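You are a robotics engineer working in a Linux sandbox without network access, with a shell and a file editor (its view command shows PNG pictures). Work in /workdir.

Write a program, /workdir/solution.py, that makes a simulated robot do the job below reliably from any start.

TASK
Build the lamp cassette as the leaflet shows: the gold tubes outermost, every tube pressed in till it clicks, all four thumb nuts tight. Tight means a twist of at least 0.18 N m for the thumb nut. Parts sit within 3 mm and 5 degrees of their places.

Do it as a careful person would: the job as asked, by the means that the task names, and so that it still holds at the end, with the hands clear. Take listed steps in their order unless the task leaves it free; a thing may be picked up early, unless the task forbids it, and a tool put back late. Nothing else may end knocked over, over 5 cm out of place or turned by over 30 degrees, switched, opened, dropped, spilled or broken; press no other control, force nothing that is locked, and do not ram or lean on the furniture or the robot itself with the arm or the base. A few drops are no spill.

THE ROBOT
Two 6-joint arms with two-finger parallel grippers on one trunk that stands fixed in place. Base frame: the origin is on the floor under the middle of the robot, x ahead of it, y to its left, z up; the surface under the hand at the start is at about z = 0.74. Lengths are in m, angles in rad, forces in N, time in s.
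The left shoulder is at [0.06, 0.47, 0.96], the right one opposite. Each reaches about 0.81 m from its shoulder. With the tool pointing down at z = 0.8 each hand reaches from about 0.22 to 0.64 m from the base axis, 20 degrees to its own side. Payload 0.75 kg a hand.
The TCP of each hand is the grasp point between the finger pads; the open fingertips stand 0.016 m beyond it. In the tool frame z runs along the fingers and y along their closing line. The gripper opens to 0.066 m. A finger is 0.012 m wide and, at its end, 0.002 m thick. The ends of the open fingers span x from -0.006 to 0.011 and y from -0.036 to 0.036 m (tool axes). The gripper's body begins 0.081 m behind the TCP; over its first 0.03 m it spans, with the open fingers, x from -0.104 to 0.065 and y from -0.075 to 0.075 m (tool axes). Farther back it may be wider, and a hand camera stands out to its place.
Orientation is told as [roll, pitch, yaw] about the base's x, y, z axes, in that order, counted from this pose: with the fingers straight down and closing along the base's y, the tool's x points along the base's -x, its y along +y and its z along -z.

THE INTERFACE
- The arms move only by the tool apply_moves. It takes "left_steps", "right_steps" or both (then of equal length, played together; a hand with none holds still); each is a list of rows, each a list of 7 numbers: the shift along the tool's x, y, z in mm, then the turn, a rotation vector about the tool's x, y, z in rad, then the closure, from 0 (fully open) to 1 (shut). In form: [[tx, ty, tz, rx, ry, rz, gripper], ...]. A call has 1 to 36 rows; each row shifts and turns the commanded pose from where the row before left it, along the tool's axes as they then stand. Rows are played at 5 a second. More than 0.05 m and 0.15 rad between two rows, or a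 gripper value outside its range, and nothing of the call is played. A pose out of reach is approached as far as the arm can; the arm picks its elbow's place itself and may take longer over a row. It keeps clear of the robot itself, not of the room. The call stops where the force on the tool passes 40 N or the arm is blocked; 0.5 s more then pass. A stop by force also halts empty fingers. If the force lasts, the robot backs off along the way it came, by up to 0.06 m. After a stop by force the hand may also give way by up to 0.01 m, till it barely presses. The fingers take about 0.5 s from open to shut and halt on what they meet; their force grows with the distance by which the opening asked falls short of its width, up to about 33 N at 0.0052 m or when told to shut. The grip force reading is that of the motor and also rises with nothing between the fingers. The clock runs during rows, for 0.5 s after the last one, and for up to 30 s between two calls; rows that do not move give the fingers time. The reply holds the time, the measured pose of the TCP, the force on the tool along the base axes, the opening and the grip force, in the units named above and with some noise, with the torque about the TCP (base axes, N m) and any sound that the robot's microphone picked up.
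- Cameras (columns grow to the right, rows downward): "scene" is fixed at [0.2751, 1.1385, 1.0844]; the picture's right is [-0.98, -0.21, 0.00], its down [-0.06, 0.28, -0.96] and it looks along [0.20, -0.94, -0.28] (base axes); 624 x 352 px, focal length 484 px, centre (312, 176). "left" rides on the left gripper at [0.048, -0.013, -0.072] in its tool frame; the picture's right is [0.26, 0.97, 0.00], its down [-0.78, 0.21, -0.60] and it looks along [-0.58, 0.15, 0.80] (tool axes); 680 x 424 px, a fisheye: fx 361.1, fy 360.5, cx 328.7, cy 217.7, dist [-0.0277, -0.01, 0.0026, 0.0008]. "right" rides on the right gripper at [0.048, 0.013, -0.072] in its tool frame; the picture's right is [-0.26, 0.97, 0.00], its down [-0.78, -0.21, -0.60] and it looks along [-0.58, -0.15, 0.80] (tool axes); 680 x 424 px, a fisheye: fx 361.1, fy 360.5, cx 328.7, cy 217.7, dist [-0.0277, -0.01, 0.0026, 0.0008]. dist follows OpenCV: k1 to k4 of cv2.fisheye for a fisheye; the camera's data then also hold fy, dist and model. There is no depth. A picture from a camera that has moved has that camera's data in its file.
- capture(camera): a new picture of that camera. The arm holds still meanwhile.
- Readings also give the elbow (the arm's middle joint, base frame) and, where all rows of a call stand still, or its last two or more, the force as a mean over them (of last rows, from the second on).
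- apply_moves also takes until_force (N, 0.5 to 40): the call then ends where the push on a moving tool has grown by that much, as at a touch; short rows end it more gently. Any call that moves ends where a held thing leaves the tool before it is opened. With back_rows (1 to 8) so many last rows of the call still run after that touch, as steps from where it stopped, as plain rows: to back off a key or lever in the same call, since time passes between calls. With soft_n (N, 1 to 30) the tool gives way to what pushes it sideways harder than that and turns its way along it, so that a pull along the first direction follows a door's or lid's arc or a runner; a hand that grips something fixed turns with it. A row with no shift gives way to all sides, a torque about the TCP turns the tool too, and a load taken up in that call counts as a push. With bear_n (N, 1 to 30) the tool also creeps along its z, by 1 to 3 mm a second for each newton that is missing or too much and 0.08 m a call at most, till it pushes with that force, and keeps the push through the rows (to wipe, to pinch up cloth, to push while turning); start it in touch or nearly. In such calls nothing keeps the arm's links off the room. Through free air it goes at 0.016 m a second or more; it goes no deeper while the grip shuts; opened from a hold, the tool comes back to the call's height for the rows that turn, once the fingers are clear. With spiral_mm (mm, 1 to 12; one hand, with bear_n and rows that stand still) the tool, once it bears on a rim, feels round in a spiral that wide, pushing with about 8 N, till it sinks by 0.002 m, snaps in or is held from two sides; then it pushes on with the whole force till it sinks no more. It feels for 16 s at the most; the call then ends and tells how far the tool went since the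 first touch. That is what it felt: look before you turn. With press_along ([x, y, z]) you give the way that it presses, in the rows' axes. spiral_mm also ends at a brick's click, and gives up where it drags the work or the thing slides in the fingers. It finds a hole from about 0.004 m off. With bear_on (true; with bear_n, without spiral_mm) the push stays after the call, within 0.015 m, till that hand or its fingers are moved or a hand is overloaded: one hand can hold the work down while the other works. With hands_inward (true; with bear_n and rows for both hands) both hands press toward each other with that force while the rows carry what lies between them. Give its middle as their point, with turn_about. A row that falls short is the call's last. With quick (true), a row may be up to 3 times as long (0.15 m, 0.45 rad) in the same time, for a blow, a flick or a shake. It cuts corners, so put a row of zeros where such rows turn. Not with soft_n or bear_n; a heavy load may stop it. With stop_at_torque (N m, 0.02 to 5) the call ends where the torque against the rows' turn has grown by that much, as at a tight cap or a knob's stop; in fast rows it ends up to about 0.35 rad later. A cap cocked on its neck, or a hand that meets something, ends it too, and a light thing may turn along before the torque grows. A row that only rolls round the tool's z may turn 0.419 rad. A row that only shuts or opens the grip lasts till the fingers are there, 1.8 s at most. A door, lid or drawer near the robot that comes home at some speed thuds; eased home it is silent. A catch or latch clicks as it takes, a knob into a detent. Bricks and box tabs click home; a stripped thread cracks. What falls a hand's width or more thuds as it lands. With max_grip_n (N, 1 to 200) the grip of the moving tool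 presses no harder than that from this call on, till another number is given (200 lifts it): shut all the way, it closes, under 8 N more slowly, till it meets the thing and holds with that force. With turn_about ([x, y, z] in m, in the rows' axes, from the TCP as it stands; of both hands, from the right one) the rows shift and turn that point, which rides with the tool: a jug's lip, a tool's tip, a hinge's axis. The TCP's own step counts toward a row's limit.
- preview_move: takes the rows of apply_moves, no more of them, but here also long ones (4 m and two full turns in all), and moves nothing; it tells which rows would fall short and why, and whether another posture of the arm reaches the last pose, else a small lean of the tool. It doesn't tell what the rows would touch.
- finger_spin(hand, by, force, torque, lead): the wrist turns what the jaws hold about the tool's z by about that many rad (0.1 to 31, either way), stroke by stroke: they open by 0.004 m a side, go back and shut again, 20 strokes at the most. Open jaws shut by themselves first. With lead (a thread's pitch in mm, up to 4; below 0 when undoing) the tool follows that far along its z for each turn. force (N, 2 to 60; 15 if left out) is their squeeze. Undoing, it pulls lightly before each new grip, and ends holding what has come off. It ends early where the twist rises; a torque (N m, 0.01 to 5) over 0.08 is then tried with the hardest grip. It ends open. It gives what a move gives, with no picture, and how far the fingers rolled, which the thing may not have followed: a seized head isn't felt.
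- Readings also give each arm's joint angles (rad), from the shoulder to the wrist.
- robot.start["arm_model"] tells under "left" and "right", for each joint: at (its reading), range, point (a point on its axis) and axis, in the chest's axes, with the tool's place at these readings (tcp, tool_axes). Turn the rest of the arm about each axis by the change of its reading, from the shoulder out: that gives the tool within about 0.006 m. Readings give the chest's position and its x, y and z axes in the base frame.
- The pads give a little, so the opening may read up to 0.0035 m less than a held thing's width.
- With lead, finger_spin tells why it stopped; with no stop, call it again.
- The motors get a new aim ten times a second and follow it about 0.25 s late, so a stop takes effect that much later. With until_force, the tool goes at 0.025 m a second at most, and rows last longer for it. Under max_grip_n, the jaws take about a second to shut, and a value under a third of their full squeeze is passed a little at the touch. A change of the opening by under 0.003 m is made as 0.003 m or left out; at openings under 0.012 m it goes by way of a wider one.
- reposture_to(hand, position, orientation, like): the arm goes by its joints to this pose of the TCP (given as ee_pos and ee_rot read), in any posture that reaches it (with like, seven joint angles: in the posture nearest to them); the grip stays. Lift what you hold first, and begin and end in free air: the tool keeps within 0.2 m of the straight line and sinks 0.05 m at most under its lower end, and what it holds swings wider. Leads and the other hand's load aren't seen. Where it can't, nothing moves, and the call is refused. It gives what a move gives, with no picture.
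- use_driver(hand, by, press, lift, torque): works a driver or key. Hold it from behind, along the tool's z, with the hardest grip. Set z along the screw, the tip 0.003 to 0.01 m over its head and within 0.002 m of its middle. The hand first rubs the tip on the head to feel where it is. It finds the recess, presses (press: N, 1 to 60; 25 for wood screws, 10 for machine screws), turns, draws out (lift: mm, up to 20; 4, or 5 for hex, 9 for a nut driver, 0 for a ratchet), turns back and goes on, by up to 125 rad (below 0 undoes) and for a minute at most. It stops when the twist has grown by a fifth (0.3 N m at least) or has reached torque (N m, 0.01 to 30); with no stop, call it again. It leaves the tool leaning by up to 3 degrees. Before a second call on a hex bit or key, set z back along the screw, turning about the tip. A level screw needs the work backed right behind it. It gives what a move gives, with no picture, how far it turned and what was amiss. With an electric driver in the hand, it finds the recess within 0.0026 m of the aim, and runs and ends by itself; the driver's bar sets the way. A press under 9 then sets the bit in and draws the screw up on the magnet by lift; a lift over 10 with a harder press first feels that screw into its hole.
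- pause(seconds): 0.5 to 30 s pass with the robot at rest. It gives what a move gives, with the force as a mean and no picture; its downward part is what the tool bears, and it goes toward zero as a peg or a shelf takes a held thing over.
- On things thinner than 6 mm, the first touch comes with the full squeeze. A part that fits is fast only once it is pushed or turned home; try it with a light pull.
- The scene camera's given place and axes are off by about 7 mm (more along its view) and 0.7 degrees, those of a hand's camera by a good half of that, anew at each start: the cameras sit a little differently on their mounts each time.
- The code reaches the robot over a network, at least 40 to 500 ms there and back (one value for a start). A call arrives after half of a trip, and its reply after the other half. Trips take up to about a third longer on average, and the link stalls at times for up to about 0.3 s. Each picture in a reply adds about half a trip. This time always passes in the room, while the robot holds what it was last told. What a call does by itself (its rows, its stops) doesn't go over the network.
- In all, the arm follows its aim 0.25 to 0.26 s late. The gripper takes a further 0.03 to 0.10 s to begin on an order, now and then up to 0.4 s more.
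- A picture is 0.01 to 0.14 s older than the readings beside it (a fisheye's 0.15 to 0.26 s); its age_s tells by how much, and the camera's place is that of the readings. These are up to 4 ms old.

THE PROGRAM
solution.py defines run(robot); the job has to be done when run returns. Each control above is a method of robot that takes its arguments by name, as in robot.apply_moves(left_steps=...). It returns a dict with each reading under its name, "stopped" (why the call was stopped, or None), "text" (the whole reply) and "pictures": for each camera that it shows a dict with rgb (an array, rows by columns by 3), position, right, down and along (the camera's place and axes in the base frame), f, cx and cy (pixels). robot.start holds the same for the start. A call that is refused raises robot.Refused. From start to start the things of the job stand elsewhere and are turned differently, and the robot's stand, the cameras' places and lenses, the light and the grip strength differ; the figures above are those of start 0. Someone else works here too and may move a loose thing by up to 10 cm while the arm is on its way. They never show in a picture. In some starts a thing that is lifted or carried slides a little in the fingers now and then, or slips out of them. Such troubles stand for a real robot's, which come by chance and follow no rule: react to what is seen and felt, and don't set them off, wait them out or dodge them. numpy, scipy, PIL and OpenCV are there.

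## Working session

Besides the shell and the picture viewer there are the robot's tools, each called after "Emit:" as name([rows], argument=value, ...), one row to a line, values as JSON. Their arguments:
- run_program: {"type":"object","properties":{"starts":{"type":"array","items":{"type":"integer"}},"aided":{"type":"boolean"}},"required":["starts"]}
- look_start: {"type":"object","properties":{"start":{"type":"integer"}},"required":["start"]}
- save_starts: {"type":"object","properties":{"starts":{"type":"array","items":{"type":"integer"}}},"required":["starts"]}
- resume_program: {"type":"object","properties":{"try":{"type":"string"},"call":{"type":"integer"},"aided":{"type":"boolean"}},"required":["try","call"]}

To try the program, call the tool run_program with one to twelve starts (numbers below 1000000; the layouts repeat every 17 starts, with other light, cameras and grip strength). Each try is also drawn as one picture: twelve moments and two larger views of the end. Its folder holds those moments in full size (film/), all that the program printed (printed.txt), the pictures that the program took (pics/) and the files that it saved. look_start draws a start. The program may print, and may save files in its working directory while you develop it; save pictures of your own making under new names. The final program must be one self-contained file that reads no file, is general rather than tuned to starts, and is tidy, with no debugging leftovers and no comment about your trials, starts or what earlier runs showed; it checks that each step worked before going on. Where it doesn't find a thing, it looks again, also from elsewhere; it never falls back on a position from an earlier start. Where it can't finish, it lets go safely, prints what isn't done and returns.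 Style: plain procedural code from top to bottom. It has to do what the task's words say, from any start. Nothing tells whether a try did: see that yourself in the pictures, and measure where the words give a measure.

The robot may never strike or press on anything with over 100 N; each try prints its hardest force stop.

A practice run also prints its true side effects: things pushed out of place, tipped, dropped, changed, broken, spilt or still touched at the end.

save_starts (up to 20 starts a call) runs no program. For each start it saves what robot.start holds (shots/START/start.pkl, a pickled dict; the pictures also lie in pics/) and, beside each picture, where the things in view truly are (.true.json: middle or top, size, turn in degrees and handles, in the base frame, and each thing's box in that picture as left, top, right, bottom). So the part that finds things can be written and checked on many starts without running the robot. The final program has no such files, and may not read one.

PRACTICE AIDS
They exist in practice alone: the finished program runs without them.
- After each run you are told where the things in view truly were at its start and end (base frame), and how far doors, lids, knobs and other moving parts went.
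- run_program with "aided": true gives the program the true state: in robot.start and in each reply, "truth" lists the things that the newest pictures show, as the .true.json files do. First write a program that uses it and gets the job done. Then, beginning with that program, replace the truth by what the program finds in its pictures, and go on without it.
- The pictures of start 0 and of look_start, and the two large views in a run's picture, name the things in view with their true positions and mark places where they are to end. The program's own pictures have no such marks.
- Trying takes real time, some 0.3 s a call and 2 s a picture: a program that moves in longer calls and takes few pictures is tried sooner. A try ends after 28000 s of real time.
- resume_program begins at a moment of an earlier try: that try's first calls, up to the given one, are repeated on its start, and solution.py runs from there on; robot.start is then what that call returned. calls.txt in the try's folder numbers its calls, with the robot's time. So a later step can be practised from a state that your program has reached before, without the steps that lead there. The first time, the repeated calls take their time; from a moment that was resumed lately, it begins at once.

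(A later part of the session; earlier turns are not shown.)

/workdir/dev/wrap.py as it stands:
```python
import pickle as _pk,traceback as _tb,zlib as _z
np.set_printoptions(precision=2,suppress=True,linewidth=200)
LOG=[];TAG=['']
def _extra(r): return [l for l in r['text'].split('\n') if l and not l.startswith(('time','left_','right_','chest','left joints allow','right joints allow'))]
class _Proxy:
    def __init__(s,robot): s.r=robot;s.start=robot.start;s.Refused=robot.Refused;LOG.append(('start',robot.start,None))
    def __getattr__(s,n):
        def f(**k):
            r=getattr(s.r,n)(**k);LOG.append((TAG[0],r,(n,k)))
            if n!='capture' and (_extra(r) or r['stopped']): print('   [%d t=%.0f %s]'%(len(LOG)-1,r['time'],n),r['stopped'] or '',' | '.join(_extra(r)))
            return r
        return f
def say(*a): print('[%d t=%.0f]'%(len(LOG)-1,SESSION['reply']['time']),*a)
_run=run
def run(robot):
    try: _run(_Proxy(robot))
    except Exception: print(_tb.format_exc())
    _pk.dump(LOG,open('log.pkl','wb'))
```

```bash
cd /workdir && ls && ls src dev x runs && cat build.sh && cat src/a_base.py src/b_shapes.py
```

```text
__pycache__
build.sh
d
dev
lay.py
pics
runs
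shots
solution.py
src
start0
v
x
dev:
ba0.py
ba1.py
ba2.py
ba3.py
ba4.py
ba5.py
cam.py
core.py
crop.py
dims.py
em.py
ex.py
f1.py
f2.py
fit.py
g1.py
g2.py
g3.py
g4.py
g5.py
k2.py
kin.py
lib0.py
lib1.py
mk.py
plot.py
sheet.py
t1.py
t2.py
t3.py
t4.py
wrap.py

runs:
002_start1
003_start0
004_start15
005_start3
006_start4
007_start15
007_start3
008_start15
009_start0
009_start1
009_start10
009_start11
009_start12
009_start13
009_start14
009_start3
009_start4
009_start5
009_start7
009_start9

src:
a_base.py
b_shapes.py
c_state.py
d_vision.py
f_motion.py

x:
survey.py
#!/bin/bash
# build.sh [experiment.py]: development build with logging
cd /workdir; cat src/[a-y]_*.py ${1:-src/z_run.py} dev/wrap.py > solution.py; python3 -m py_compile solution.py
"""Builds the lamp cassette: six tubes, the wire guard, two end covers and four thumb nuts.

The parts are known as small solid models. Their edges are fitted to the hand cameras' pictures, and one
Kalman filter keeps the poses of the parts together with the errors of both arms and their cameras.
"""
import cv2
import numpy as np
from scipy.spatial.transform import Rotation

MM = 0.001
DEG = np.pi / 180
TABLE = 0.74
HANDS = ("left", "right")
DOWN = np.diag([-1.0, 1.0, -1.0])


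# ---------------------------------------------------------------- geometry

def turn(vector):
    return cv2.Rodrigues(np.asarray(vector, float))[0]


def turn_of(matrix):
    return Rotation.from_matrix(matrix[:3, :3]).as_rotvec()


def rot_y(angle):
    return turn([0, angle, 0])


def rot_z(angle):
    return turn([0, 0, angle])


def frame(place=(0, 0, 0), axes=None):
    pose = np.eye(4)
    pose[:3, 3] = place
    if axes is not None:
        pose[:3, :3] = axes
    return pose


def inverse(pose):
    return frame(-pose[:3, :3].T @ pose[:3, 3], pose[:3, :3].T)


def carry(pose, points):
    return np.asarray(points, float) @ pose[:3, :3].T + pose[:3, 3]


def unit(vectors):
    return vectors / (np.linalg.norm(vectors, axis=-1, keepdims=True) + 1e-12)


def heading(pose):
    return np.arctan2(pose[1, 0], pose[0, 0])


def twists(pose):
    """World twists (velocity at the origin, spin) of small shifts and turns along a pose's own axes."""
    axes = pose[:3, :3]
    return np.block([[axes, np.cross(pose[:3, 3], axes.T).T], [np.zeros((3, 3)), axes]])


# ---------------------------------------------------------------- models of the parts (mm)

COLOURS = dict(table=(86, 108, 123), grey=(84, 85, 87), rail=(140, 134, 122), mirror=(175, 173, 170),
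               brass=(122, 92, 40), steel=(186, 187, 189), wood=(110, 84, 54), white=(208, 202, 188),
               ruby=(138, 42, 37), gold=(130, 88, 16), yellow=(185, 140, 27), black=(48, 48, 48),
               hole=(68, 66, 60), finger=(28, 28, 28))
METALS = ("brass", "steel", "gold")
PITCH = 34.0
TUBE_IN_CRADLE = 20.7
TUBE_IN_CLIPS = 27.7
GUARD_SEAT = 38.9
COVER_SEAT = 46.1
PLATE = 1.5
STUD_X, STUD_Y, STUD_TOP = 110.0, 80.0, 63.5
HOLE_X = 12.1
FINGERTIP = 15.0


def solid(bottom, top, colour, smooth=False):
    """A convex body between two polygons; the edges along a smooth one show only as its outline."""
    bottom, top = np.array(bottom, float) * MM, np.array(top, float) * MM
    corners = np.vstack([bottom, top])
    centre = corners.mean(0)
    count = len(bottom)
    end = np.cross(bottom[1] - bottom[0], bottom[2] - bottom[1])
    normals = unit(np.vstack([np.cross(np.roll(bottom, -1, 0) - bottom, top - bottom), end, end]))
    anchors = np.vstack([bottom, bottom[0], top[0]])
    normals *= np.sign(((anchors - centre) * normals).sum(1))[:, None]
    edges = []
    for i in range(count):
        j = (i + 1) % count
        edges += [(bottom[i], bottom[j], normals[i], normals[count], False),
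                  (top[i], top[j], normals[i], normals[count + 1], False),
                  (bottom[i], top[i], normals[i - 1], normals[i], smooth)]
    return dict(normals=normals, levels=(anchors * normals).sum(1), edges=edges, colour=colour, centre=centre,
                corners=corners, radius=np.linalg.norm(corners - centre, axis=1).max())


def rectangle(x0, x1, y0, y1, z):
    return [(x0, y0, z), (x1, y0, z), (x1, y1, z), (x0, y1, z)]


def box(x0, x1, y0, y1, z0, z1, colour):
    return solid(rectangle(x0, x1, y0, y1, z0), rectangle(x0, x1, y0, y1, z1), colour)


def rod(start, end, radius, colour, sides=16):
    across = np.linalg.svd([np.subtract(end, start)])[2][1:]
    angles = np.arange(sides) * 2 * np.pi / sides
    ring = np.c_[np.cos(angles), np.sin(angles)] @ across * radius * (1 + 3.3 / sides ** 2)
    return solid(ring + start, ring + end, colour, smooth=True)


def shape(solids):
    """Solids with points along their edges: place, way, the two faces, smooth, solid's number, length."""
    rows = []
    for number, body in enumerate(solids):
        for start, end, face_a, face_b, smooth in body["edges"]:
            length = np.linalg.norm(end - start)
            count = int(np.ceil(length / (1.5 * MM)))
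            rest = np.r_[(end - start) / length, face_a, face_b, smooth, number, length / count]
            rows.append(np.c_[start + np.outer((np.arange(count) + 0.5) / count, end - start), np.tile(rest, (count, 1))])
    rows = np.vstack(rows)
    return dict(solids=solids, point=rows[:, :3], way=rows[:, 3:6], faces=(rows[:, 6:9], rows[:, 9:12]),
                smooth=rows[:, 12] > 0, number=rows[:, 13].astype(int), length=rows[:, 14],
                lot=np.arange(len(rows)) * 0.618034 % 1, centres=np.array([b["centre"] for b in solids]),
                radii=np.array([b["radius"] for b in solids]), low=rows[:, :3].min(0), high=rows[:, :3].max(0))


def housing_shape():
    solids = [box(-97, 97, -109, 109, 0, 7, "mirror")]
    for a in (-1, 1):
        solids += [box(a * 97, a * 125, -117.2, 117.2, 0, COVER_SEAT, "grey"),
                   box(-97, 97, a * 109, a * 117.2, 0, GUARD_SEAT, "grey"),
                   box(-68, 68, a * 114, a * 117.2, GUARD_SEAT, 47.2, "grey"),
                   box(a * 74, a * 97, -109, 109, 7, 19.8, "rail")]
        for b in (-1, 1):
            solids += [box(a * 79.5, a * 97, b * 109, b * 117.2, GUARD_SEAT, 44.3, "grey"),
                       rod((a * STUD_X, b * STUD_Y, COVER_SEAT), (a * STUD_X, b * STUD_Y, STUD_TOP), 2.4, "steel", 12)]
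            for y in (np.arange(6) - 2.5) * PITCH:
                solids.append(box(a * 78.9, a * 91.4, y + b * 8.8, y + b * 11.4, 19.8, 31, "brass"))
    return shape(solids)


def cradle_shape():
    solids = [box(-96.5, 96.5, -104, 104, 0, 8, "wood")]
    for a in (-1, 1):
        for y in (np.arange(7) - 3) * PITCH:
            solids.append(box(a * 75, a * 92.2, max(y - 8.9, -104), min(y + 8.9, 104), 8, 19.2, "wood"))
    return shape(solids)


def tube_shape(colour):
    caps = [rod((a * 73, 0, 0), (a * 95, 0, 0), 7.9, "white") for a in (-1, 1)]
    return shape([rod((-73, 0, 0), (73, 0, 0), 5.7, colour)] + caps)


def guard_shape():
    solids = [box(-68.4, 68.4, -5.7, 5.7, 2.5, 3, "steel"), box(-19.3, 19.3, -5.5, 5.5, 3, 25, "black")]
    for a in (-1, 1):
        solids += [box(a * 68.4, a * 78.1, -112, 112, 2.5, 3, "steel"),
                   box(-68.4, 68.4, a * 104.3, a * 112, 2.5, 3, "steel")]
    for x in (np.arange(7) - 3) * 17.0:
        solids.append(rod((x, -104.3, 2), (x, 104.3, 2), 1.0, "steel", 8))
    return shape(solids)


def cover_shape():
    holes = [rod((HOLE_X, a * STUD_Y, PLATE - 0.1), (HOLE_X, a * STUD_Y, PLATE + 0.05), 2.9, "hole") for a in (-1, 1)]
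    return shape([box(-27.1, 27.1, -111.7, 111.7, 0, PLATE, "yellow"), box(0, 16, -26, 26, PLATE, 20, "yellow")] + holes)


def nut_shape():
    return shape([rod((0, 0, 7.5), (0, 0, 18), 12.7, "black", 24), rod((0, 0, 0), (0, 0, 7.5), 7, "black"),
                  rod((0, 0, 17.9), (0, 0, 18.05), 4.5, "brass"), rod((0, 0, 17.9), (0, 0, 18.1), 2.7, "finger")])


def finger_shape(side):
    """A finger with its pad at y = 0: the tapering end, and a hull round the rest."""
    sections = [(-4.4, 5.6, 0, 1.1, FINGERTIP), (-14.1, 12.3, 2.8, 13.9, -15), (-23, 18.5, 5.3, 25.5, -42),
                (-30, 27, 6.2, 34, -52), (-30, 27, 8.8, 36, -80)]
    rings = [rectangle(x0, x1, side * y0, side * y1, z) for x0, x1, y0, y1, z in sections]
    return shape([solid(lower, upper, "finger") for lower, upper in zip(rings, rings[1:])])
```

```bash
cd /workdir && cat src/c_state.py
```

```text
# ---------------------------------------------------------------- the arms and the filter

ARMS = {}
THINGS = []
FILTER = {}
JOINTS = [0, 1, 3, 4, 5, 6]


def new_states(sigmas):
    """Adds unknowns to the filter and returns their indices."""
    first = len(FILTER["x"])
    FILTER["x"] = np.r_[FILTER["x"], np.zeros(len(sigmas))]
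    FILTER["P"] = np.pad(FILTER["P"], (0, len(sigmas)))
    slot = np.arange(first, first + len(sigmas))
    FILTER["P"][slot, slot] = np.square(sigmas)
    return slot


def set_up_arm(start, hand):
    model, picture = start["arm_model"][hand], start["pictures"][hand]
    points, axes = np.array(model["point"]), np.array(model["axis"])
    mirror = np.sign(axes[0][2])
    signs = np.array([mirror, 1, 1, mirror, 1, mirror])
    upper = points[3] - points[1]
    tool = read_pose(start, hand)
    arm = dict(name=hand, signs=signs, limits=np.sort(np.array(model["range"])[JOINTS] * signs[:, None], axis=1),
               shoulder=points[1] + start["chest position"], upper=np.linalg.norm(upper),
               fore=np.linalg.norm(points[5] - points[3]), hand=np.linalg.norm(model["tcp"] - points[5]),
               kink=np.arctan2(upper @ np.cross(axes[1], [0, 0, 1]), upper[2]) - model["at"][1],
               mount=inverse(tool) @ camera_frame(picture), width=start[hand + "_grip_width"], grip=0.0, load=None,
               offset=new_states(np.array([2.5, 2, 2, 3.5, 3.5, 3.5]) * DEG), drift=new_states(DRIFT),
               sag=new_states([0.02] * 3), stand=new_states([3 * MM, 3 * MM, 2 * MM]),
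               seat=new_states([2.5 * MM, 2.5 * MM, 3.5 * MM] + [0.4 * DEG] * 3), lens=new_states([5, 0.5, 4, 4, 0.008]))
    arm["q"] = joints_for(arm, tool)
    arm["aim"] = joints_for(arm, frame(tool[:3, 3] + [0, 0, 4 * MM], DOWN))
    arm["fingers"] = [dict(name="finger", shape=finger_shape(side), side=side, parent=arm) for side in (-1, 1)]
    ARMS[hand] = arm


DRIFT = np.array([0.1, 0.1, 0.15, 0.25, 0.25, 0.25]) * DEG


def read_pose(reply, hand):
    return frame(reply[hand + "_ee_pos"], Rotation.from_euler("xyz", reply[hand + "_ee_rot"]).as_matrix() @ DOWN)


def camera_frame(picture):
    axes = np.array([picture["right"], picture["down"], picture["along"]]).T
    return frame(picture["position"], Rotation.from_matrix(axes).as_matrix())


def linkage(arm, q):
    """The tool's pose for these joint angles, with a point on each joint's axis and that axis."""
    waist = rot_z(q[0])
    fore = waist @ rot_y(q[1] + q[2])
    rolled = fore @ rot_z(q[3])
    axes = rolled @ rot_y(q[4]) @ rot_z(q[5])
    elbow = arm["shoulder"] + arm["upper"] * (waist @ rot_y(q[1] + arm["kink"]))[:, 2]
    wrist = elbow + arm["fore"] * fore[:, 2]
    return (frame(wrist + arm["hand"] * axes[:, 2], axes),
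            np.array([arm["shoulder"], arm["shoulder"], elbow, wrist, wrist, wrist]),
            np.array([waist[:, 2], waist[:, 1], waist[:, 1], fore[:, 2], rolled[:, 1], axes[:, 2]]))


def wrist_of(arm, tool):
    return tool[:3, 3] - arm["hand"] * tool[:3, 2] - arm["shoulder"]


def joints_for(arm, tool):
    wrist, a, b = wrist_of(arm, tool), arm["upper"], arm["fore"]
    span = min(np.linalg.norm(wrist), a + b - 1e-9)
    waist, slope = np.arctan2(wrist[1], wrist[0]), np.arctan2(np.hypot(*wrist[:2]), wrist[2])
    above = np.arccos((a * a + span * span - b * b) / (2 * a * span))
    below = np.arccos((b * b + span * span - a * a) / (2 * b * span))
    rest = (rot_z(waist) @ rot_y(slope + below)).T @ tool[:3, :3]
    return np.array([waist, slope - above - arm["kink"], above + below + arm["kink"], np.arctan2(rest[1, 2], rest[0, 2]),
                     np.arccos(np.clip(rest[2, 2], -1, 1)), np.arctan2(rest[2, 1], -rest[2, 0])])


def joint_errors(arm, q):
    """How the true joint angles differ from their readings: a matrix over the filter's state."""
    tool, points, axes = linkage(arm, q)
    errors = np.zeros((6, len(FILTER["x"])))
    errors[range(6), arm["offset"]] = errors[range(6), arm["drift"]] = 1
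    errors[[1, 2, 4], arm["sag"]] = np.cross(axes, tool[:3, 3] - points)[[1, 2, 4], 2]
    return errors


def take_joints(arm, q):
    """Notes new joint readings; the passing part of the arm's error fades as the joints move."""
    travel = np.abs(q - arm["q"])
    keep = np.exp(-(travel + 0.3 * travel.max()) / 0.4)
    slot, P = arm["drift"], FILTER["P"]
    FILTER["x"][slot] *= keep
    P[slot] *= keep[:, None]
    P[:, slot] *= keep
    P[slot, slot] += DRIFT ** 2 * (1 - keep ** 2) + np.minimum(travel, 0.0005) ** 2
    arm["q"] = q


def nudged(pose, slopes, slot):
    change = FILTER["x"][slot]
    pose = pose @ frame(change[:3], turn(change[3:]))
    slopes[:, slot] += twists(pose)
    return pose, slopes


def pose_and_slopes(thing):
    """The true pose of a thing or of an arm's tool, and its twist for each unknown of the filter."""
    x = FILTER["x"]
    if thing is None:
        return np.eye(4), np.zeros((6, len(x)))
    if "shoulder" in thing:
        errors = joint_errors(thing, thing["q"])
        tool, points, axes = linkage(thing, thing["q"] + errors @ x)
        slopes = np.vstack([np.cross(points, axes).T, axes.T]) @ errors
        slopes[range(3), thing["stand"]] = 1
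        return frame(x[thing["stand"]]) @ tool, slopes
    pose, slopes = pose_and_slopes(thing["parent"])
    if "side" in thing:
        return pose @ frame([0, thing["side"] * thing["parent"]["width"] / 2, 0]), slopes
    return nudged(pose @ thing["base"], slopes, thing["slot"])


def pose_of(thing):
    return pose_and_slopes(thing)[0]


def camera_and_slopes(arm):
    pose, slopes = pose_and_slopes(arm)
    return nudged(pose @ arm["mount"], slopes, arm["seat"])


def new_thing(name, model):
    thing = dict(name=name, shape=model, parent=None, base=None, slot=new_states([0.0] * 6))
    THINGS.append(thing)
    return thing


def put(thing, parent, base, shift=(0, 0, 0), tilt=(0, 0, 0)):
    """Tells the filter anew where a thing is on its parent, and by how many mm and degrees that may be off."""
    slot = thing["slot"]
    thing.update(parent=parent, base=base)
    FILTER["x"][slot] = FILTER["P"][slot] = FILTER["P"][:, slot] = 0
    loosen(thing, shift, tilt)


def loosen(thing, shift, tilt):
    FILTER["P"][thing["slot"], thing["slot"]] += np.r_[np.multiply(shift, MM), np.multiply(tilt, DEG)] ** 2


def constrain(slopes, gaps, sigmas):
    """A Kalman update: quantities with these slopes are larger by the gaps than the filter has them."""
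    P = FILTER["P"]
    gain = np.linalg.solve(slopes @ P @ slopes.T + np.diag(np.square(sigmas)), slopes @ P).T
    FILTER["x"] = FILTER["x"] + gain @ gaps
    P = P - gain @ slopes @ P
    FILTER["P"] = (P + P.T) / 2


def point_slopes(slopes, point):
    return slopes[:3] + np.cross(slopes[3:].T, point).T


def remember():
    return FILTER["x"].copy(), FILTER["P"].copy(), [(thing["parent"], thing["base"]) for thing in THINGS]


def recall(memory):
    FILTER.update(x=memory[0].copy(), P=memory[1].copy())
    for thing, (parent, base) in zip(THINGS, memory[2]):
        thing.update(parent=parent, base=base)


def is_known(thing):
    return thing is None or "slot" not in thing or (thing["base"] is not None and is_known(thing["parent"]))
```

```bash
cd /workdir && cat src/d_vision.py
```

```text
# ---------------------------------------------------------------- pictures

TONES = np.array([[0.2, 0.2, 0.2], [0.7, -0.7, 0], [0.4, 0.4, -0.8]], np.float32)
RANDOM = np.random.default_rng(0)


def tones(rgb):
    """Log brightness and two log colour ratios: steps in these don't depend on exposure or colour cast."""
    return np.log(np.asarray(rgb, np.float32) + 10) @ TONES.T


def make_view(arm, picture):
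    take_joints(arm, joints_for(arm, camera_frame(picture) @ inverse(arm["mount"])))
    rgb = cv2.GaussianBlur(picture["rgb"].astype(np.float32), (0, 0), 0.8)
    return dict(arm=arm, q=arm["q"], rgb=rgb, size=np.array(rgb.shape[1::-1]), dist=np.array(picture["dist"]),
                focal=np.array([picture["f"], picture["fy"]]), centre=np.array([picture["cx"], picture["cy"]]))


def lens_of(view):
    zoom, stretch, dx, dy, bend = FILTER["x"][view["arm"]["lens"]]
    return view["focal"] + [zoom, zoom + stretch], view["centre"] + [dx, dy], view["dist"] + [bend, 0, 0, 0]


def bulge(angle, k):
    square = angle * angle
    return 1 + square * (k[0] + square * (k[1] + square * (k[2] + square * k[3])))


def pixels_of(view, points):
    """Pixels of points that are given in the camera's frame."""
    focal, centre, k = lens_of(view)
    off_axis = np.hypot(points[..., 0], points[..., 1]) + 1e-12
    angle = np.minimum(np.arctan2(off_axis, points[..., 2]), 1.5)
    return points[..., :2] * (angle * bulge(angle, k) / off_axis)[..., None] * focal + centre


def rays_of(view, pixels):
    focal, centre, k = lens_of(view)
    flat = (pixels - centre) / focal
    angle = radius = np.linalg.norm(flat, axis=-1)
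    for _ in range(4):
        angle = radius / bulge(angle, k)
    return np.concatenate([unit(flat) * np.sin(angle)[..., None], np.cos(angle)[..., None]], -1)


def in_picture(view, pixels, margin=3):
    inside = ((pixels > margin) & (pixels < view["size"] - 1 - margin)).all(-1)
    return inside & (np.linalg.norm(pixels - view["centre"], axis=-1) < 355)


def sample(image, pixels):
    pixels = pixels.astype(np.float32)
    return cv2.remap(image, pixels[..., 0], pixels[..., 1], cv2.INTER_LINEAR, borderMode=cv2.BORDER_REPLICATE)


def cast(eye, rays, things):
    """For each ray what it meets first: distance, expected colour and the solid's id (0 for the table)."""
    depth = np.where(rays[:, 2] < -1e-3, (TABLE - eye[2]) / np.minimum(rays[:, 2], -1e-3), 9.0) + 0.2 * MM
    colour = np.tile(np.float32(COLOURS["table"]), (len(rays), 1))
    owner = np.zeros(len(rays), np.int64)
    for thing in things:
        pose, model = pose_of(thing), thing["shape"]
        origin, ways = carry(inverse(pose), eye), rays @ pose[:3, :3]
        offsets = model["centres"] - origin
        room = (offsets ** 2).sum(1) - model["radii"] ** 2
        near = offsets @ ways.T > np.where(room > 0, np.sqrt(np.abs(room)), -9)[:, None]
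        for body, chosen in zip(model["solids"], near):
            chosen = np.flatnonzero(chosen)
            if len(chosen) == 0:
                continue
            slope = body["normals"] @ ways[chosen].T + 1e-12
            reach = (body["levels"] - body["normals"] @ origin)[:, None] / slope
            entry = np.where(slope < 0, reach, -9)
            first = entry.max(0)
            hit = (first < np.where(slope > 0, reach, 9).min(0)) & (first > 0) & (first < depth[chosen])
            upward = (body["normals"] @ pose[2, :3])[entry[:, hit].argmax(0)]
            chosen = chosen[hit]
            depth[chosen], owner[chosen] = first[hit], id(thing)
            shade = 0 if body["colour"] in METALS else 0.3
            colour[chosen] = np.outer(1 - shade * (1 - np.abs(upward)), COLOURS[body["colour"]])
    return depth, colour, owner


def scenery(view):
    return [thing for thing in THINGS if is_known(thing)] + view["arm"]["fingers"]


def expected_edges(view, things, spacing):
    """Points on the things' visible edges: pixel, normal, colour step across, and slopes of the pixel along
    the normal for a twist of the things and for the lens."""
    camera = camera_and_slopes(view["arm"])[0]
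    eye, to_camera = camera[:3, 3], inverse(camera)
    found = []
    for thing in things:
        pose, model = pose_of(thing), thing["shape"]
        sight = carry(inverse(pose), eye) - model["point"]
        front = [(sight * face).sum(1) > 0 for face in model["faces"]]
        seen = np.linalg.norm(np.cross(sight, model["way"]), axis=1) / (sight ** 2).sum(1) * view["focal"][0]
        keep = np.where(model["smooth"], front[0] ^ front[1], front[0] | front[1])
        keep &= (model["lot"] < seen * model["length"] / spacing) & (seen * np.linalg.norm(sight, axis=1) > 100)
        if "side" in thing:
            keep &= model["point"][:, 2] > -12 * MM
        found.append(np.c_[carry(pose, model["point"][keep]), model["way"][keep] @ pose[:3, :3].T])
    points, ways = np.hsplit(np.vstack(found), 2)
    pixels = pixels_of(view, carry(to_camera, points))
    keep = in_picture(view, pixels)
    points, ways, pixels = points[keep], ways[keep], pixels[keep]
    normals = unit(pixels_of(view, carry(to_camera, points + 1e-5 * ways)) - pixels)[:, ::-1] * [-1, 1]
    sides = np.stack([pixels + 0.9 * normals, pixels - 0.9 * normals])
    depth, colour, owner = cast(eye, rays_of(view, sides).reshape(-1, 3) @ camera[:3, :3].T, scenery(view))
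    distance = np.linalg.norm(points - eye, axis=1)
    behind = depth.reshape(2, -1) / distance - 1
    own = np.isin(owner, [id(thing) for thing in things]).reshape(2, -1)
    step = np.subtract(*tones(colour).reshape(2, -1, 3))
    keep = (own & (np.abs(behind) < 0.02)).any(0) & (behind > -0.03).all(0) & (np.linalg.norm(step, axis=1) > 0.06)
    if "side" not in things[0]:
        keep &= ~sample(finger_mask(view), pixels[None])[0].astype(bool) if len(pixels) else keep
    points, pixels, normals, step = points[keep], pixels[keep], normals[keep], step[keep]
    slope = np.stack([((pixels_of(view, carry(to_camera, points + 1e-6 * axis)) - pixels) * normals).sum(1) / 1e-6
                      for axis in np.eye(3)], 1)
    flat = (pixels - view["centre"]) / view["focal"]
    outward = (flat * normals).sum(1)
    lens = np.c_[outward, flat[:, 1] * normals[:, 1], normals, outward * (flat ** 2).sum(1) * view["focal"][0]]
    return pixels, normals, step, np.c_[slope, np.cross(points, slope), lens]


def finger_mask(view):
    """Where the hand's own fingers cover the picture, with a margin."""
    if "fingers" not in view:
        to_camera = inverse(camera_and_slopes(view["arm"])[0])
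        mask = np.zeros(view["size"][::-1], np.uint8)
        for finger in view["arm"]["fingers"]:
            model = finger["shape"]
            pixels = pixels_of(view, carry(to_camera @ pose_of(finger), model["point"])).astype(np.int32)
            for number in range(len(model["solids"])):
                cv2.fillConvexPoly(mask, cv2.convexHull(pixels[model["number"] == number]), 1)
        view["fingers"] = cv2.dilate(mask, np.ones((9, 9), np.uint8))
    return view["fingers"]


def edge_candidates(view, pixels, normals, step, reach):
    """The places along each normal where the picture has such a colour step, and how well (0 to 1)."""
    along = np.arange(-reach - 2, reach + 2.1)
    line = pixels[:, None] + along[None, :, None] * normals[:, None]
    across = normals[:, None, ::-1] * [-1.5, 1.5]
    profile = (sample(view["rgb"], line) + sample(view["rgb"], line + across) + sample(view["rgb"], line - across)) / 3
    level = cv2.GaussianBlur(profile, (13, 1), 4, borderType=cv2.BORDER_REPLICATE)[:, 1:-1] + 10
    change = ((profile[:, 2:] - profile[:, :-2]) / level) @ TONES.T
    size = np.linalg.norm(step, axis=1, keepdims=True)
    match = (change * (step / size)[:, None]).sum(2)
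    astray = np.linalg.norm((change - match[..., None] * (step / size)[:, None]) * [0.4, 1, 1], axis=2)
    before, middle, after = match[:, :-2], match[:, 1:-1], match[:, 2:]
    score = np.clip((middle - 0.6 * astray[:, 1:-1] - 0.015) / np.minimum(0.25 * size, 0.15), 0, 1)
    score *= (middle >= before) & (middle > after)
    place = along[2:-2] + np.clip(0.5 * (after - before) / np.maximum(2 * middle - before - after, 1e-6), -0.5, 0.5)
    best = np.argsort(-score - 0.1 * score * middle, axis=1)[:, :2 + int(reach) // 6]
    return np.take_along_axis(place, best, 1).astype(np.float32), np.take_along_axis(score, best, 1).astype(np.float32)


def agreement(place, score, shifts, sigma):
    return score * np.exp(-0.5 * ((place - shifts[..., None]) / sigma) ** 2)


def best_guess(place, score, worth, slopes, spread, sigma):
    """Searches the likely changes of pose and lens for the one under which most edges agree."""
    values, vectors = np.linalg.eigh(spread)
    root = vectors * np.sqrt(np.maximum(values, 0))
    effect = (slopes @ root).astype(np.float32)
    best = np.zeros((1, len(root)))
    for scale in (1.0, 1.0, 0.6, 0.4, 0.25, 0.15):
        tries = np.vstack([best, best[RANDOM.integers(len(best), size=250)] + scale * RANDOM.normal(size=(250, len(root)))])
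        merit = agreement(place, score, tries.astype(np.float32) @ effect.T, max(1.5, 0.4 * scale * sigma)).max(2) @ worth
        best = tries[np.argsort(0.001 * (tries ** 2).sum(1) - merit / worth.sum())[:5]]
    return root @ best[0]


def fit(view, things, least=25):
    """Moves the filter so that the things, as one body, meet their edges in the picture.
    Returns the share of the expected edges that were found, or None where too little is in view."""
    arm, start, P = view["arm"], FILTER["x"].copy(), FILTER["P"]
    for stage in range(5):
        pixels, normals, step, slopes = expected_edges(view, things, 4)
        if len(pixels) < least:
            FILTER["x"] = start
            return None
        link = np.vstack([pose_and_slopes(things[0])[1] - camera_and_slopes(arm)[1], np.eye(len(start))[arm["lens"]]])
        spread = link @ P @ link.T
        worth = np.minimum(np.linalg.norm(step, axis=1) / 0.4, 1)
        if stage == 0:
            sigma = float(np.clip(np.sqrt(((slopes @ spread) * slopes).sum(1).mean()), 1.5, 18))
        place, score = edge_candidates(view, pixels, normals, step, np.ceil(2.5 * sigma + 1))
        change, done = np.zeros(11), link @ (FILTER["x"] - start)
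        if stage == 0 and sigma > 2.5:
            few = slice(None, None, 1 + len(place) // 300)
            change = best_guess(place[few], score[few], worth[few], slopes[few], spread, sigma)
        for width in np.geomspace(max(0.35 * sigma, 1.2), max(0.15 * sigma, 0.8), 6):
            votes = agreement(place, score, slopes @ change, width)
            chosen = np.take_along_axis(place, votes.argmax(1)[:, None], 1)[:, 0]
            weight = worth * votes.max(1) / (votes.max(1) + 0.2)
            weight /= (3 + weight.sum() / 60) * max(width, 0.8) ** 2 * 0.6
            firmness = slopes.T @ (weight[:, None] * slopes)
            gain = np.linalg.inv(np.eye(11) + firmness @ spread)
            pull = gain @ (slopes.T @ (weight * chosen) + firmness @ done)
            change = spread @ pull - done
        FILTER["x"] = start + P @ link.T @ pull
        if sigma <= 2 and stage > 0 and np.abs(slopes @ change).max() < 1:
            break
        sigma = max(1.5, 0.4 * sigma)
    P = P - P @ link.T @ gain @ firmness @ link @ P
    FILTER["P"] = (P + P.T) / 2
    view["last"] = dict(pixels=pixels + (slopes @ change)[:, None] * normals, votes=agreement(place, score, slopes @ change, 1.5).max(1), surprise=np.sqrt(abs(pull @ spread @ pull)))
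    return float(np.minimum(2 * agreement(place, score, slopes @ change, 1.5).max(1), 1) @ worth / worth.sum())
```

```bash
cd /workdir && cat src/f_motion.py dev/wrap.py dev/core.py x/survey.py
```

```text
# ---------------------------------------------------------------- moving the arms

SESSION = {}
OPENING = 0.066
STIFFNESS = np.array([150.0, 115.0, 130.0, 50.0, 50.0, 50.0])


def lags(arm, q):
    """By how much each joint's reading exceeds its aim while it is rising, and while it is falling."""
    reach = np.hypot(*wrist_of(arm, linkage(arm, q)[0])[:2])
    return np.array([-2.5, 2, -7, -3, -5, -2.5]) * 1e-3, np.array([2.5, 8 + 75 * reach, 10, 3, 2, 2.5]) * 1e-3


def note(reply):
    SESSION["reply"] = reply
    for hand, arm in ARMS.items():
        arm["width"] = reply[hand + "_grip_width"]
        take_joints(arm, joints_for(arm, read_pose(reply, hand)))
    return reply


def rows_between(arm, start, end, grip, pace):
    """Rows that take the commanded pose straight through joint space, at a share of the greatest speed."""
    count = max(1, int(np.abs(end - start).max() / 0.3))
    while True:
        poses = [linkage(arm, q)[0] for q in np.linspace(start, end, count + 1)]
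        steps = [inverse(a) @ b for a, b in zip(poses, poses[1:])]
        rows = np.array([np.r_[step[:3, 3] / MM, turn_of(step), grip] for step in steps])
        excess = max(np.linalg.norm(rows[:, :3], axis=1).max() / 48 / pace, np.linalg.norm(rows[:, 3:6], axis=1).max() / 0.145)
        if excess <= 1:
            return rows.tolist()
        count = max(count + 1, int(count * excess))


def play(arm, aims, rest=0, pace=1.0, **options):
    """Commands the joint aims one after the other, then some rows that stand still. False if it was cut short."""
    rows = []
    for aim in aims:
        rows += rows_between(arm, arm["aim"], aim, arm["grip"], pace)
        arm["aim"] = np.array(aim)
    rows += [[0.0] * 6 + [arm["grip"]]] * rest
    for first in range(0, len(rows), 36):
        reply = note(SESSION["robot"].apply_moves(**{arm["name"] + "_steps": rows[first:first + 36]}, **options))
        if reply["stopped"] or "out of reach" in reply["text"]:
            arm["aim"] = arm["q"] - np.mean(lags(arm, arm["q"]), 0)
            return False
    return True


def aim_for(arm, start, goal):
    """The aim that brings each joint to its goal against friction, or leaves it at rest where it is there."""
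    rising, falling = lags(arm, goal)
    way = np.sign(goal - start) * (np.abs(goal - start) > 0.0008)
    return goal - (rising + falling) / 2 + way * (falling - rising) / 2 * 0.9


def follow(arm, goals, rest=0, pace=1.0, **options):
    """Takes the joints through free air to these readings in turn."""
    aims, start = [], arm["q"]
    for goal in goals:
        aims.append(aim_for(arm, start, goal))
        before, start = start, goal
    done = play(arm, aims, rest, pace, **options)
    if done:
        rising, falling = lags(arm, arm["q"])
        moved = arm["q"] - before
        lag = np.where((moved > 0.002) & (goal > before), rising,
                       np.where((moved < -0.002) & (goal < before), falling, np.clip(arm["q"] - arm["aim"], rising, falling)))
        arm["aim"] = arm["q"] - lag
    return done


def readings_for(arm, tool):
    """The joint readings at which the tool truly stands in this pose."""
    q = joints_for(arm, frame(-FILTER["x"][arm["stand"]]) @ tool)
    return q - joint_errors(arm, q) @ FILTER["x"]


def tool_at(place, yaw=0.0, lean=0.0):
    """The tool pointing down, turned by yaw, its fingers leaning away from its camera by lean."""
    return frame(place, rot_z(yaw) @ rot_y(-lean) @ DOWN)


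def set_opening(arm, width, **options):
    arm["grip"] = float(np.clip(1 - width / OPENING, 0, 1))
    return play(arm, [], 1, **options)


def look(arm):
    return make_view(arm, SESSION["robot"].capture(camera=arm["name"])["pictures"][arm["name"]])


def set_up(robot):
    SESSION.update(robot=robot, reply=robot.start)
    FILTER.update(x=np.zeros(0), P=np.zeros((0, 0)))
    THINGS.clear()
    for hand in HANDS:
        set_up_arm(robot.start, hand)


import pickle as _pk,traceback as _tb,zlib as _z
np.set_printoptions(precision=2,suppress=True,linewidth=200)
LOG=[];TAG=['']
def _extra(r): return [l for l in r['text'].split('\n') if l and not l.startswith(('time','left_','right_','chest','left joints allow','right joints allow'))]
class _Proxy:
    def __init__(s,robot): s.r=robot;s.start=robot.start;s.Refused=robot.Refused;LOG.append(('start',robot.start,None))
    def __getattr__(s,n):
        def f(**k):
            r=getattr(s.r,n)(**k);LOG.append((TAG[0],r,(n,k)))
            if n!='capture' and (_extra(r) or r['stopped']): print('   [%d t=%.0f %s]'%(len(LOG)-1,r['time'],n),r['stopped'] or '',' | '.join(_extra(r)))
            return r
        return f
def say(*a): print('[%d t=%.0f]'%(len(LOG)-1,SESSION['reply']['time']),*a)
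_run=run
def run(robot):
    try: _run(_Proxy(robot))
    except Exception: print(_tb.format_exc())
    _pk.dump(LOG,open('log.pkl','wb'))
import glob,pickle,sys,os,time
for _f in sorted(glob.glob('/workdir/src/[a-y]_*.py')): exec(compile(open(_f).read(),_f,'exec'))
np.set_printoptions(precision=2,suppress=True,linewidth=200)
def reset(start):
    ARMS.clear();THINGS.clear();FILTER.update(x=np.zeros(0),P=np.zeros((0,0)))
    for h in HANDS: set_up_arm(start,h)
def pics(run):
    L=pickle.load(open(f'/workdir/runs/{run}/log.pkl','rb'));out=[];last=L[0][1]
    for e in L[1:]:
        r=e[1]
        if 'left_ee_pos' in r: last=r
        for c,p in r.get('pictures',{}).items(): out.append(dict(tag=e[0],cam=c,pic=p,r=last,truth=r.get('truth')))
    return L[0][1],out
def viewof(e):
    a=ARMS[e['cam']];a['width']=e['r'][e['cam']+'_grip_width'];return make_view(a,e['pic'])
def canvas(view,sc=1.5):
    im=(255*(view['rgb'][:,:,::-1]/255.)**0.7).astype(np.uint8)
    return cv2.resize(im,None,fx=sc,fy=sc,interpolation=cv2.INTER_CUBIC)
def dots(im,view,uv,good=None):
    sc=im.shape[1]/view['size'][0]
    for i,p in enumerate(uv): cv2.circle(im,(int((p[0]+.5)*sc*16-8),int((p[1]+.5)*sc*16-8)),13,(0,255,0) if good is None or good[i]>0.4 else (255,0,255),-1,cv2.LINE_AA,4)
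    return im
def sheet(ims,cols,out,rot=True):
    ims=[i[::-1,::-1] if rot else i for i in ims]
    while len(ims)%cols: ims.append(ims[0]*0)
    cv2.imwrite(out,np.vstack([np.hstack(ims[i:i+cols]) for i in range(0,len(ims),cols)]))
def cal(a):
    x=FILTER['x'];return 'off %s sag %s stand %s seat %s %s lens %s'%(x[a['offset']]/DEG,x[a['sag']]/DEG,x[a['stand']]/MM,x[a['seat'][:3]]/MM,x[a['seat'][3:]]/DEG,x[a['lens']]*[1,1,1,1,100])
def run(robot):
    set_up(robot);L,R=ARMS['left'],ARMS['right']
    for arm,ys in((R,(-0.05,-0.22,-0.42)),(L,(0.08,0.26,0.44,0.62))):
        for y in ys:
            q=readings_for(arm,tool_at([0.27,y,1.02],0,-10*DEG));TAG[0]='S'
            follow(arm,[q],1);e=(arm['q']-q)*1000
            follow(arm,[q],1);say(e,(arm['q']-q)*1000)
            look(arm)
```

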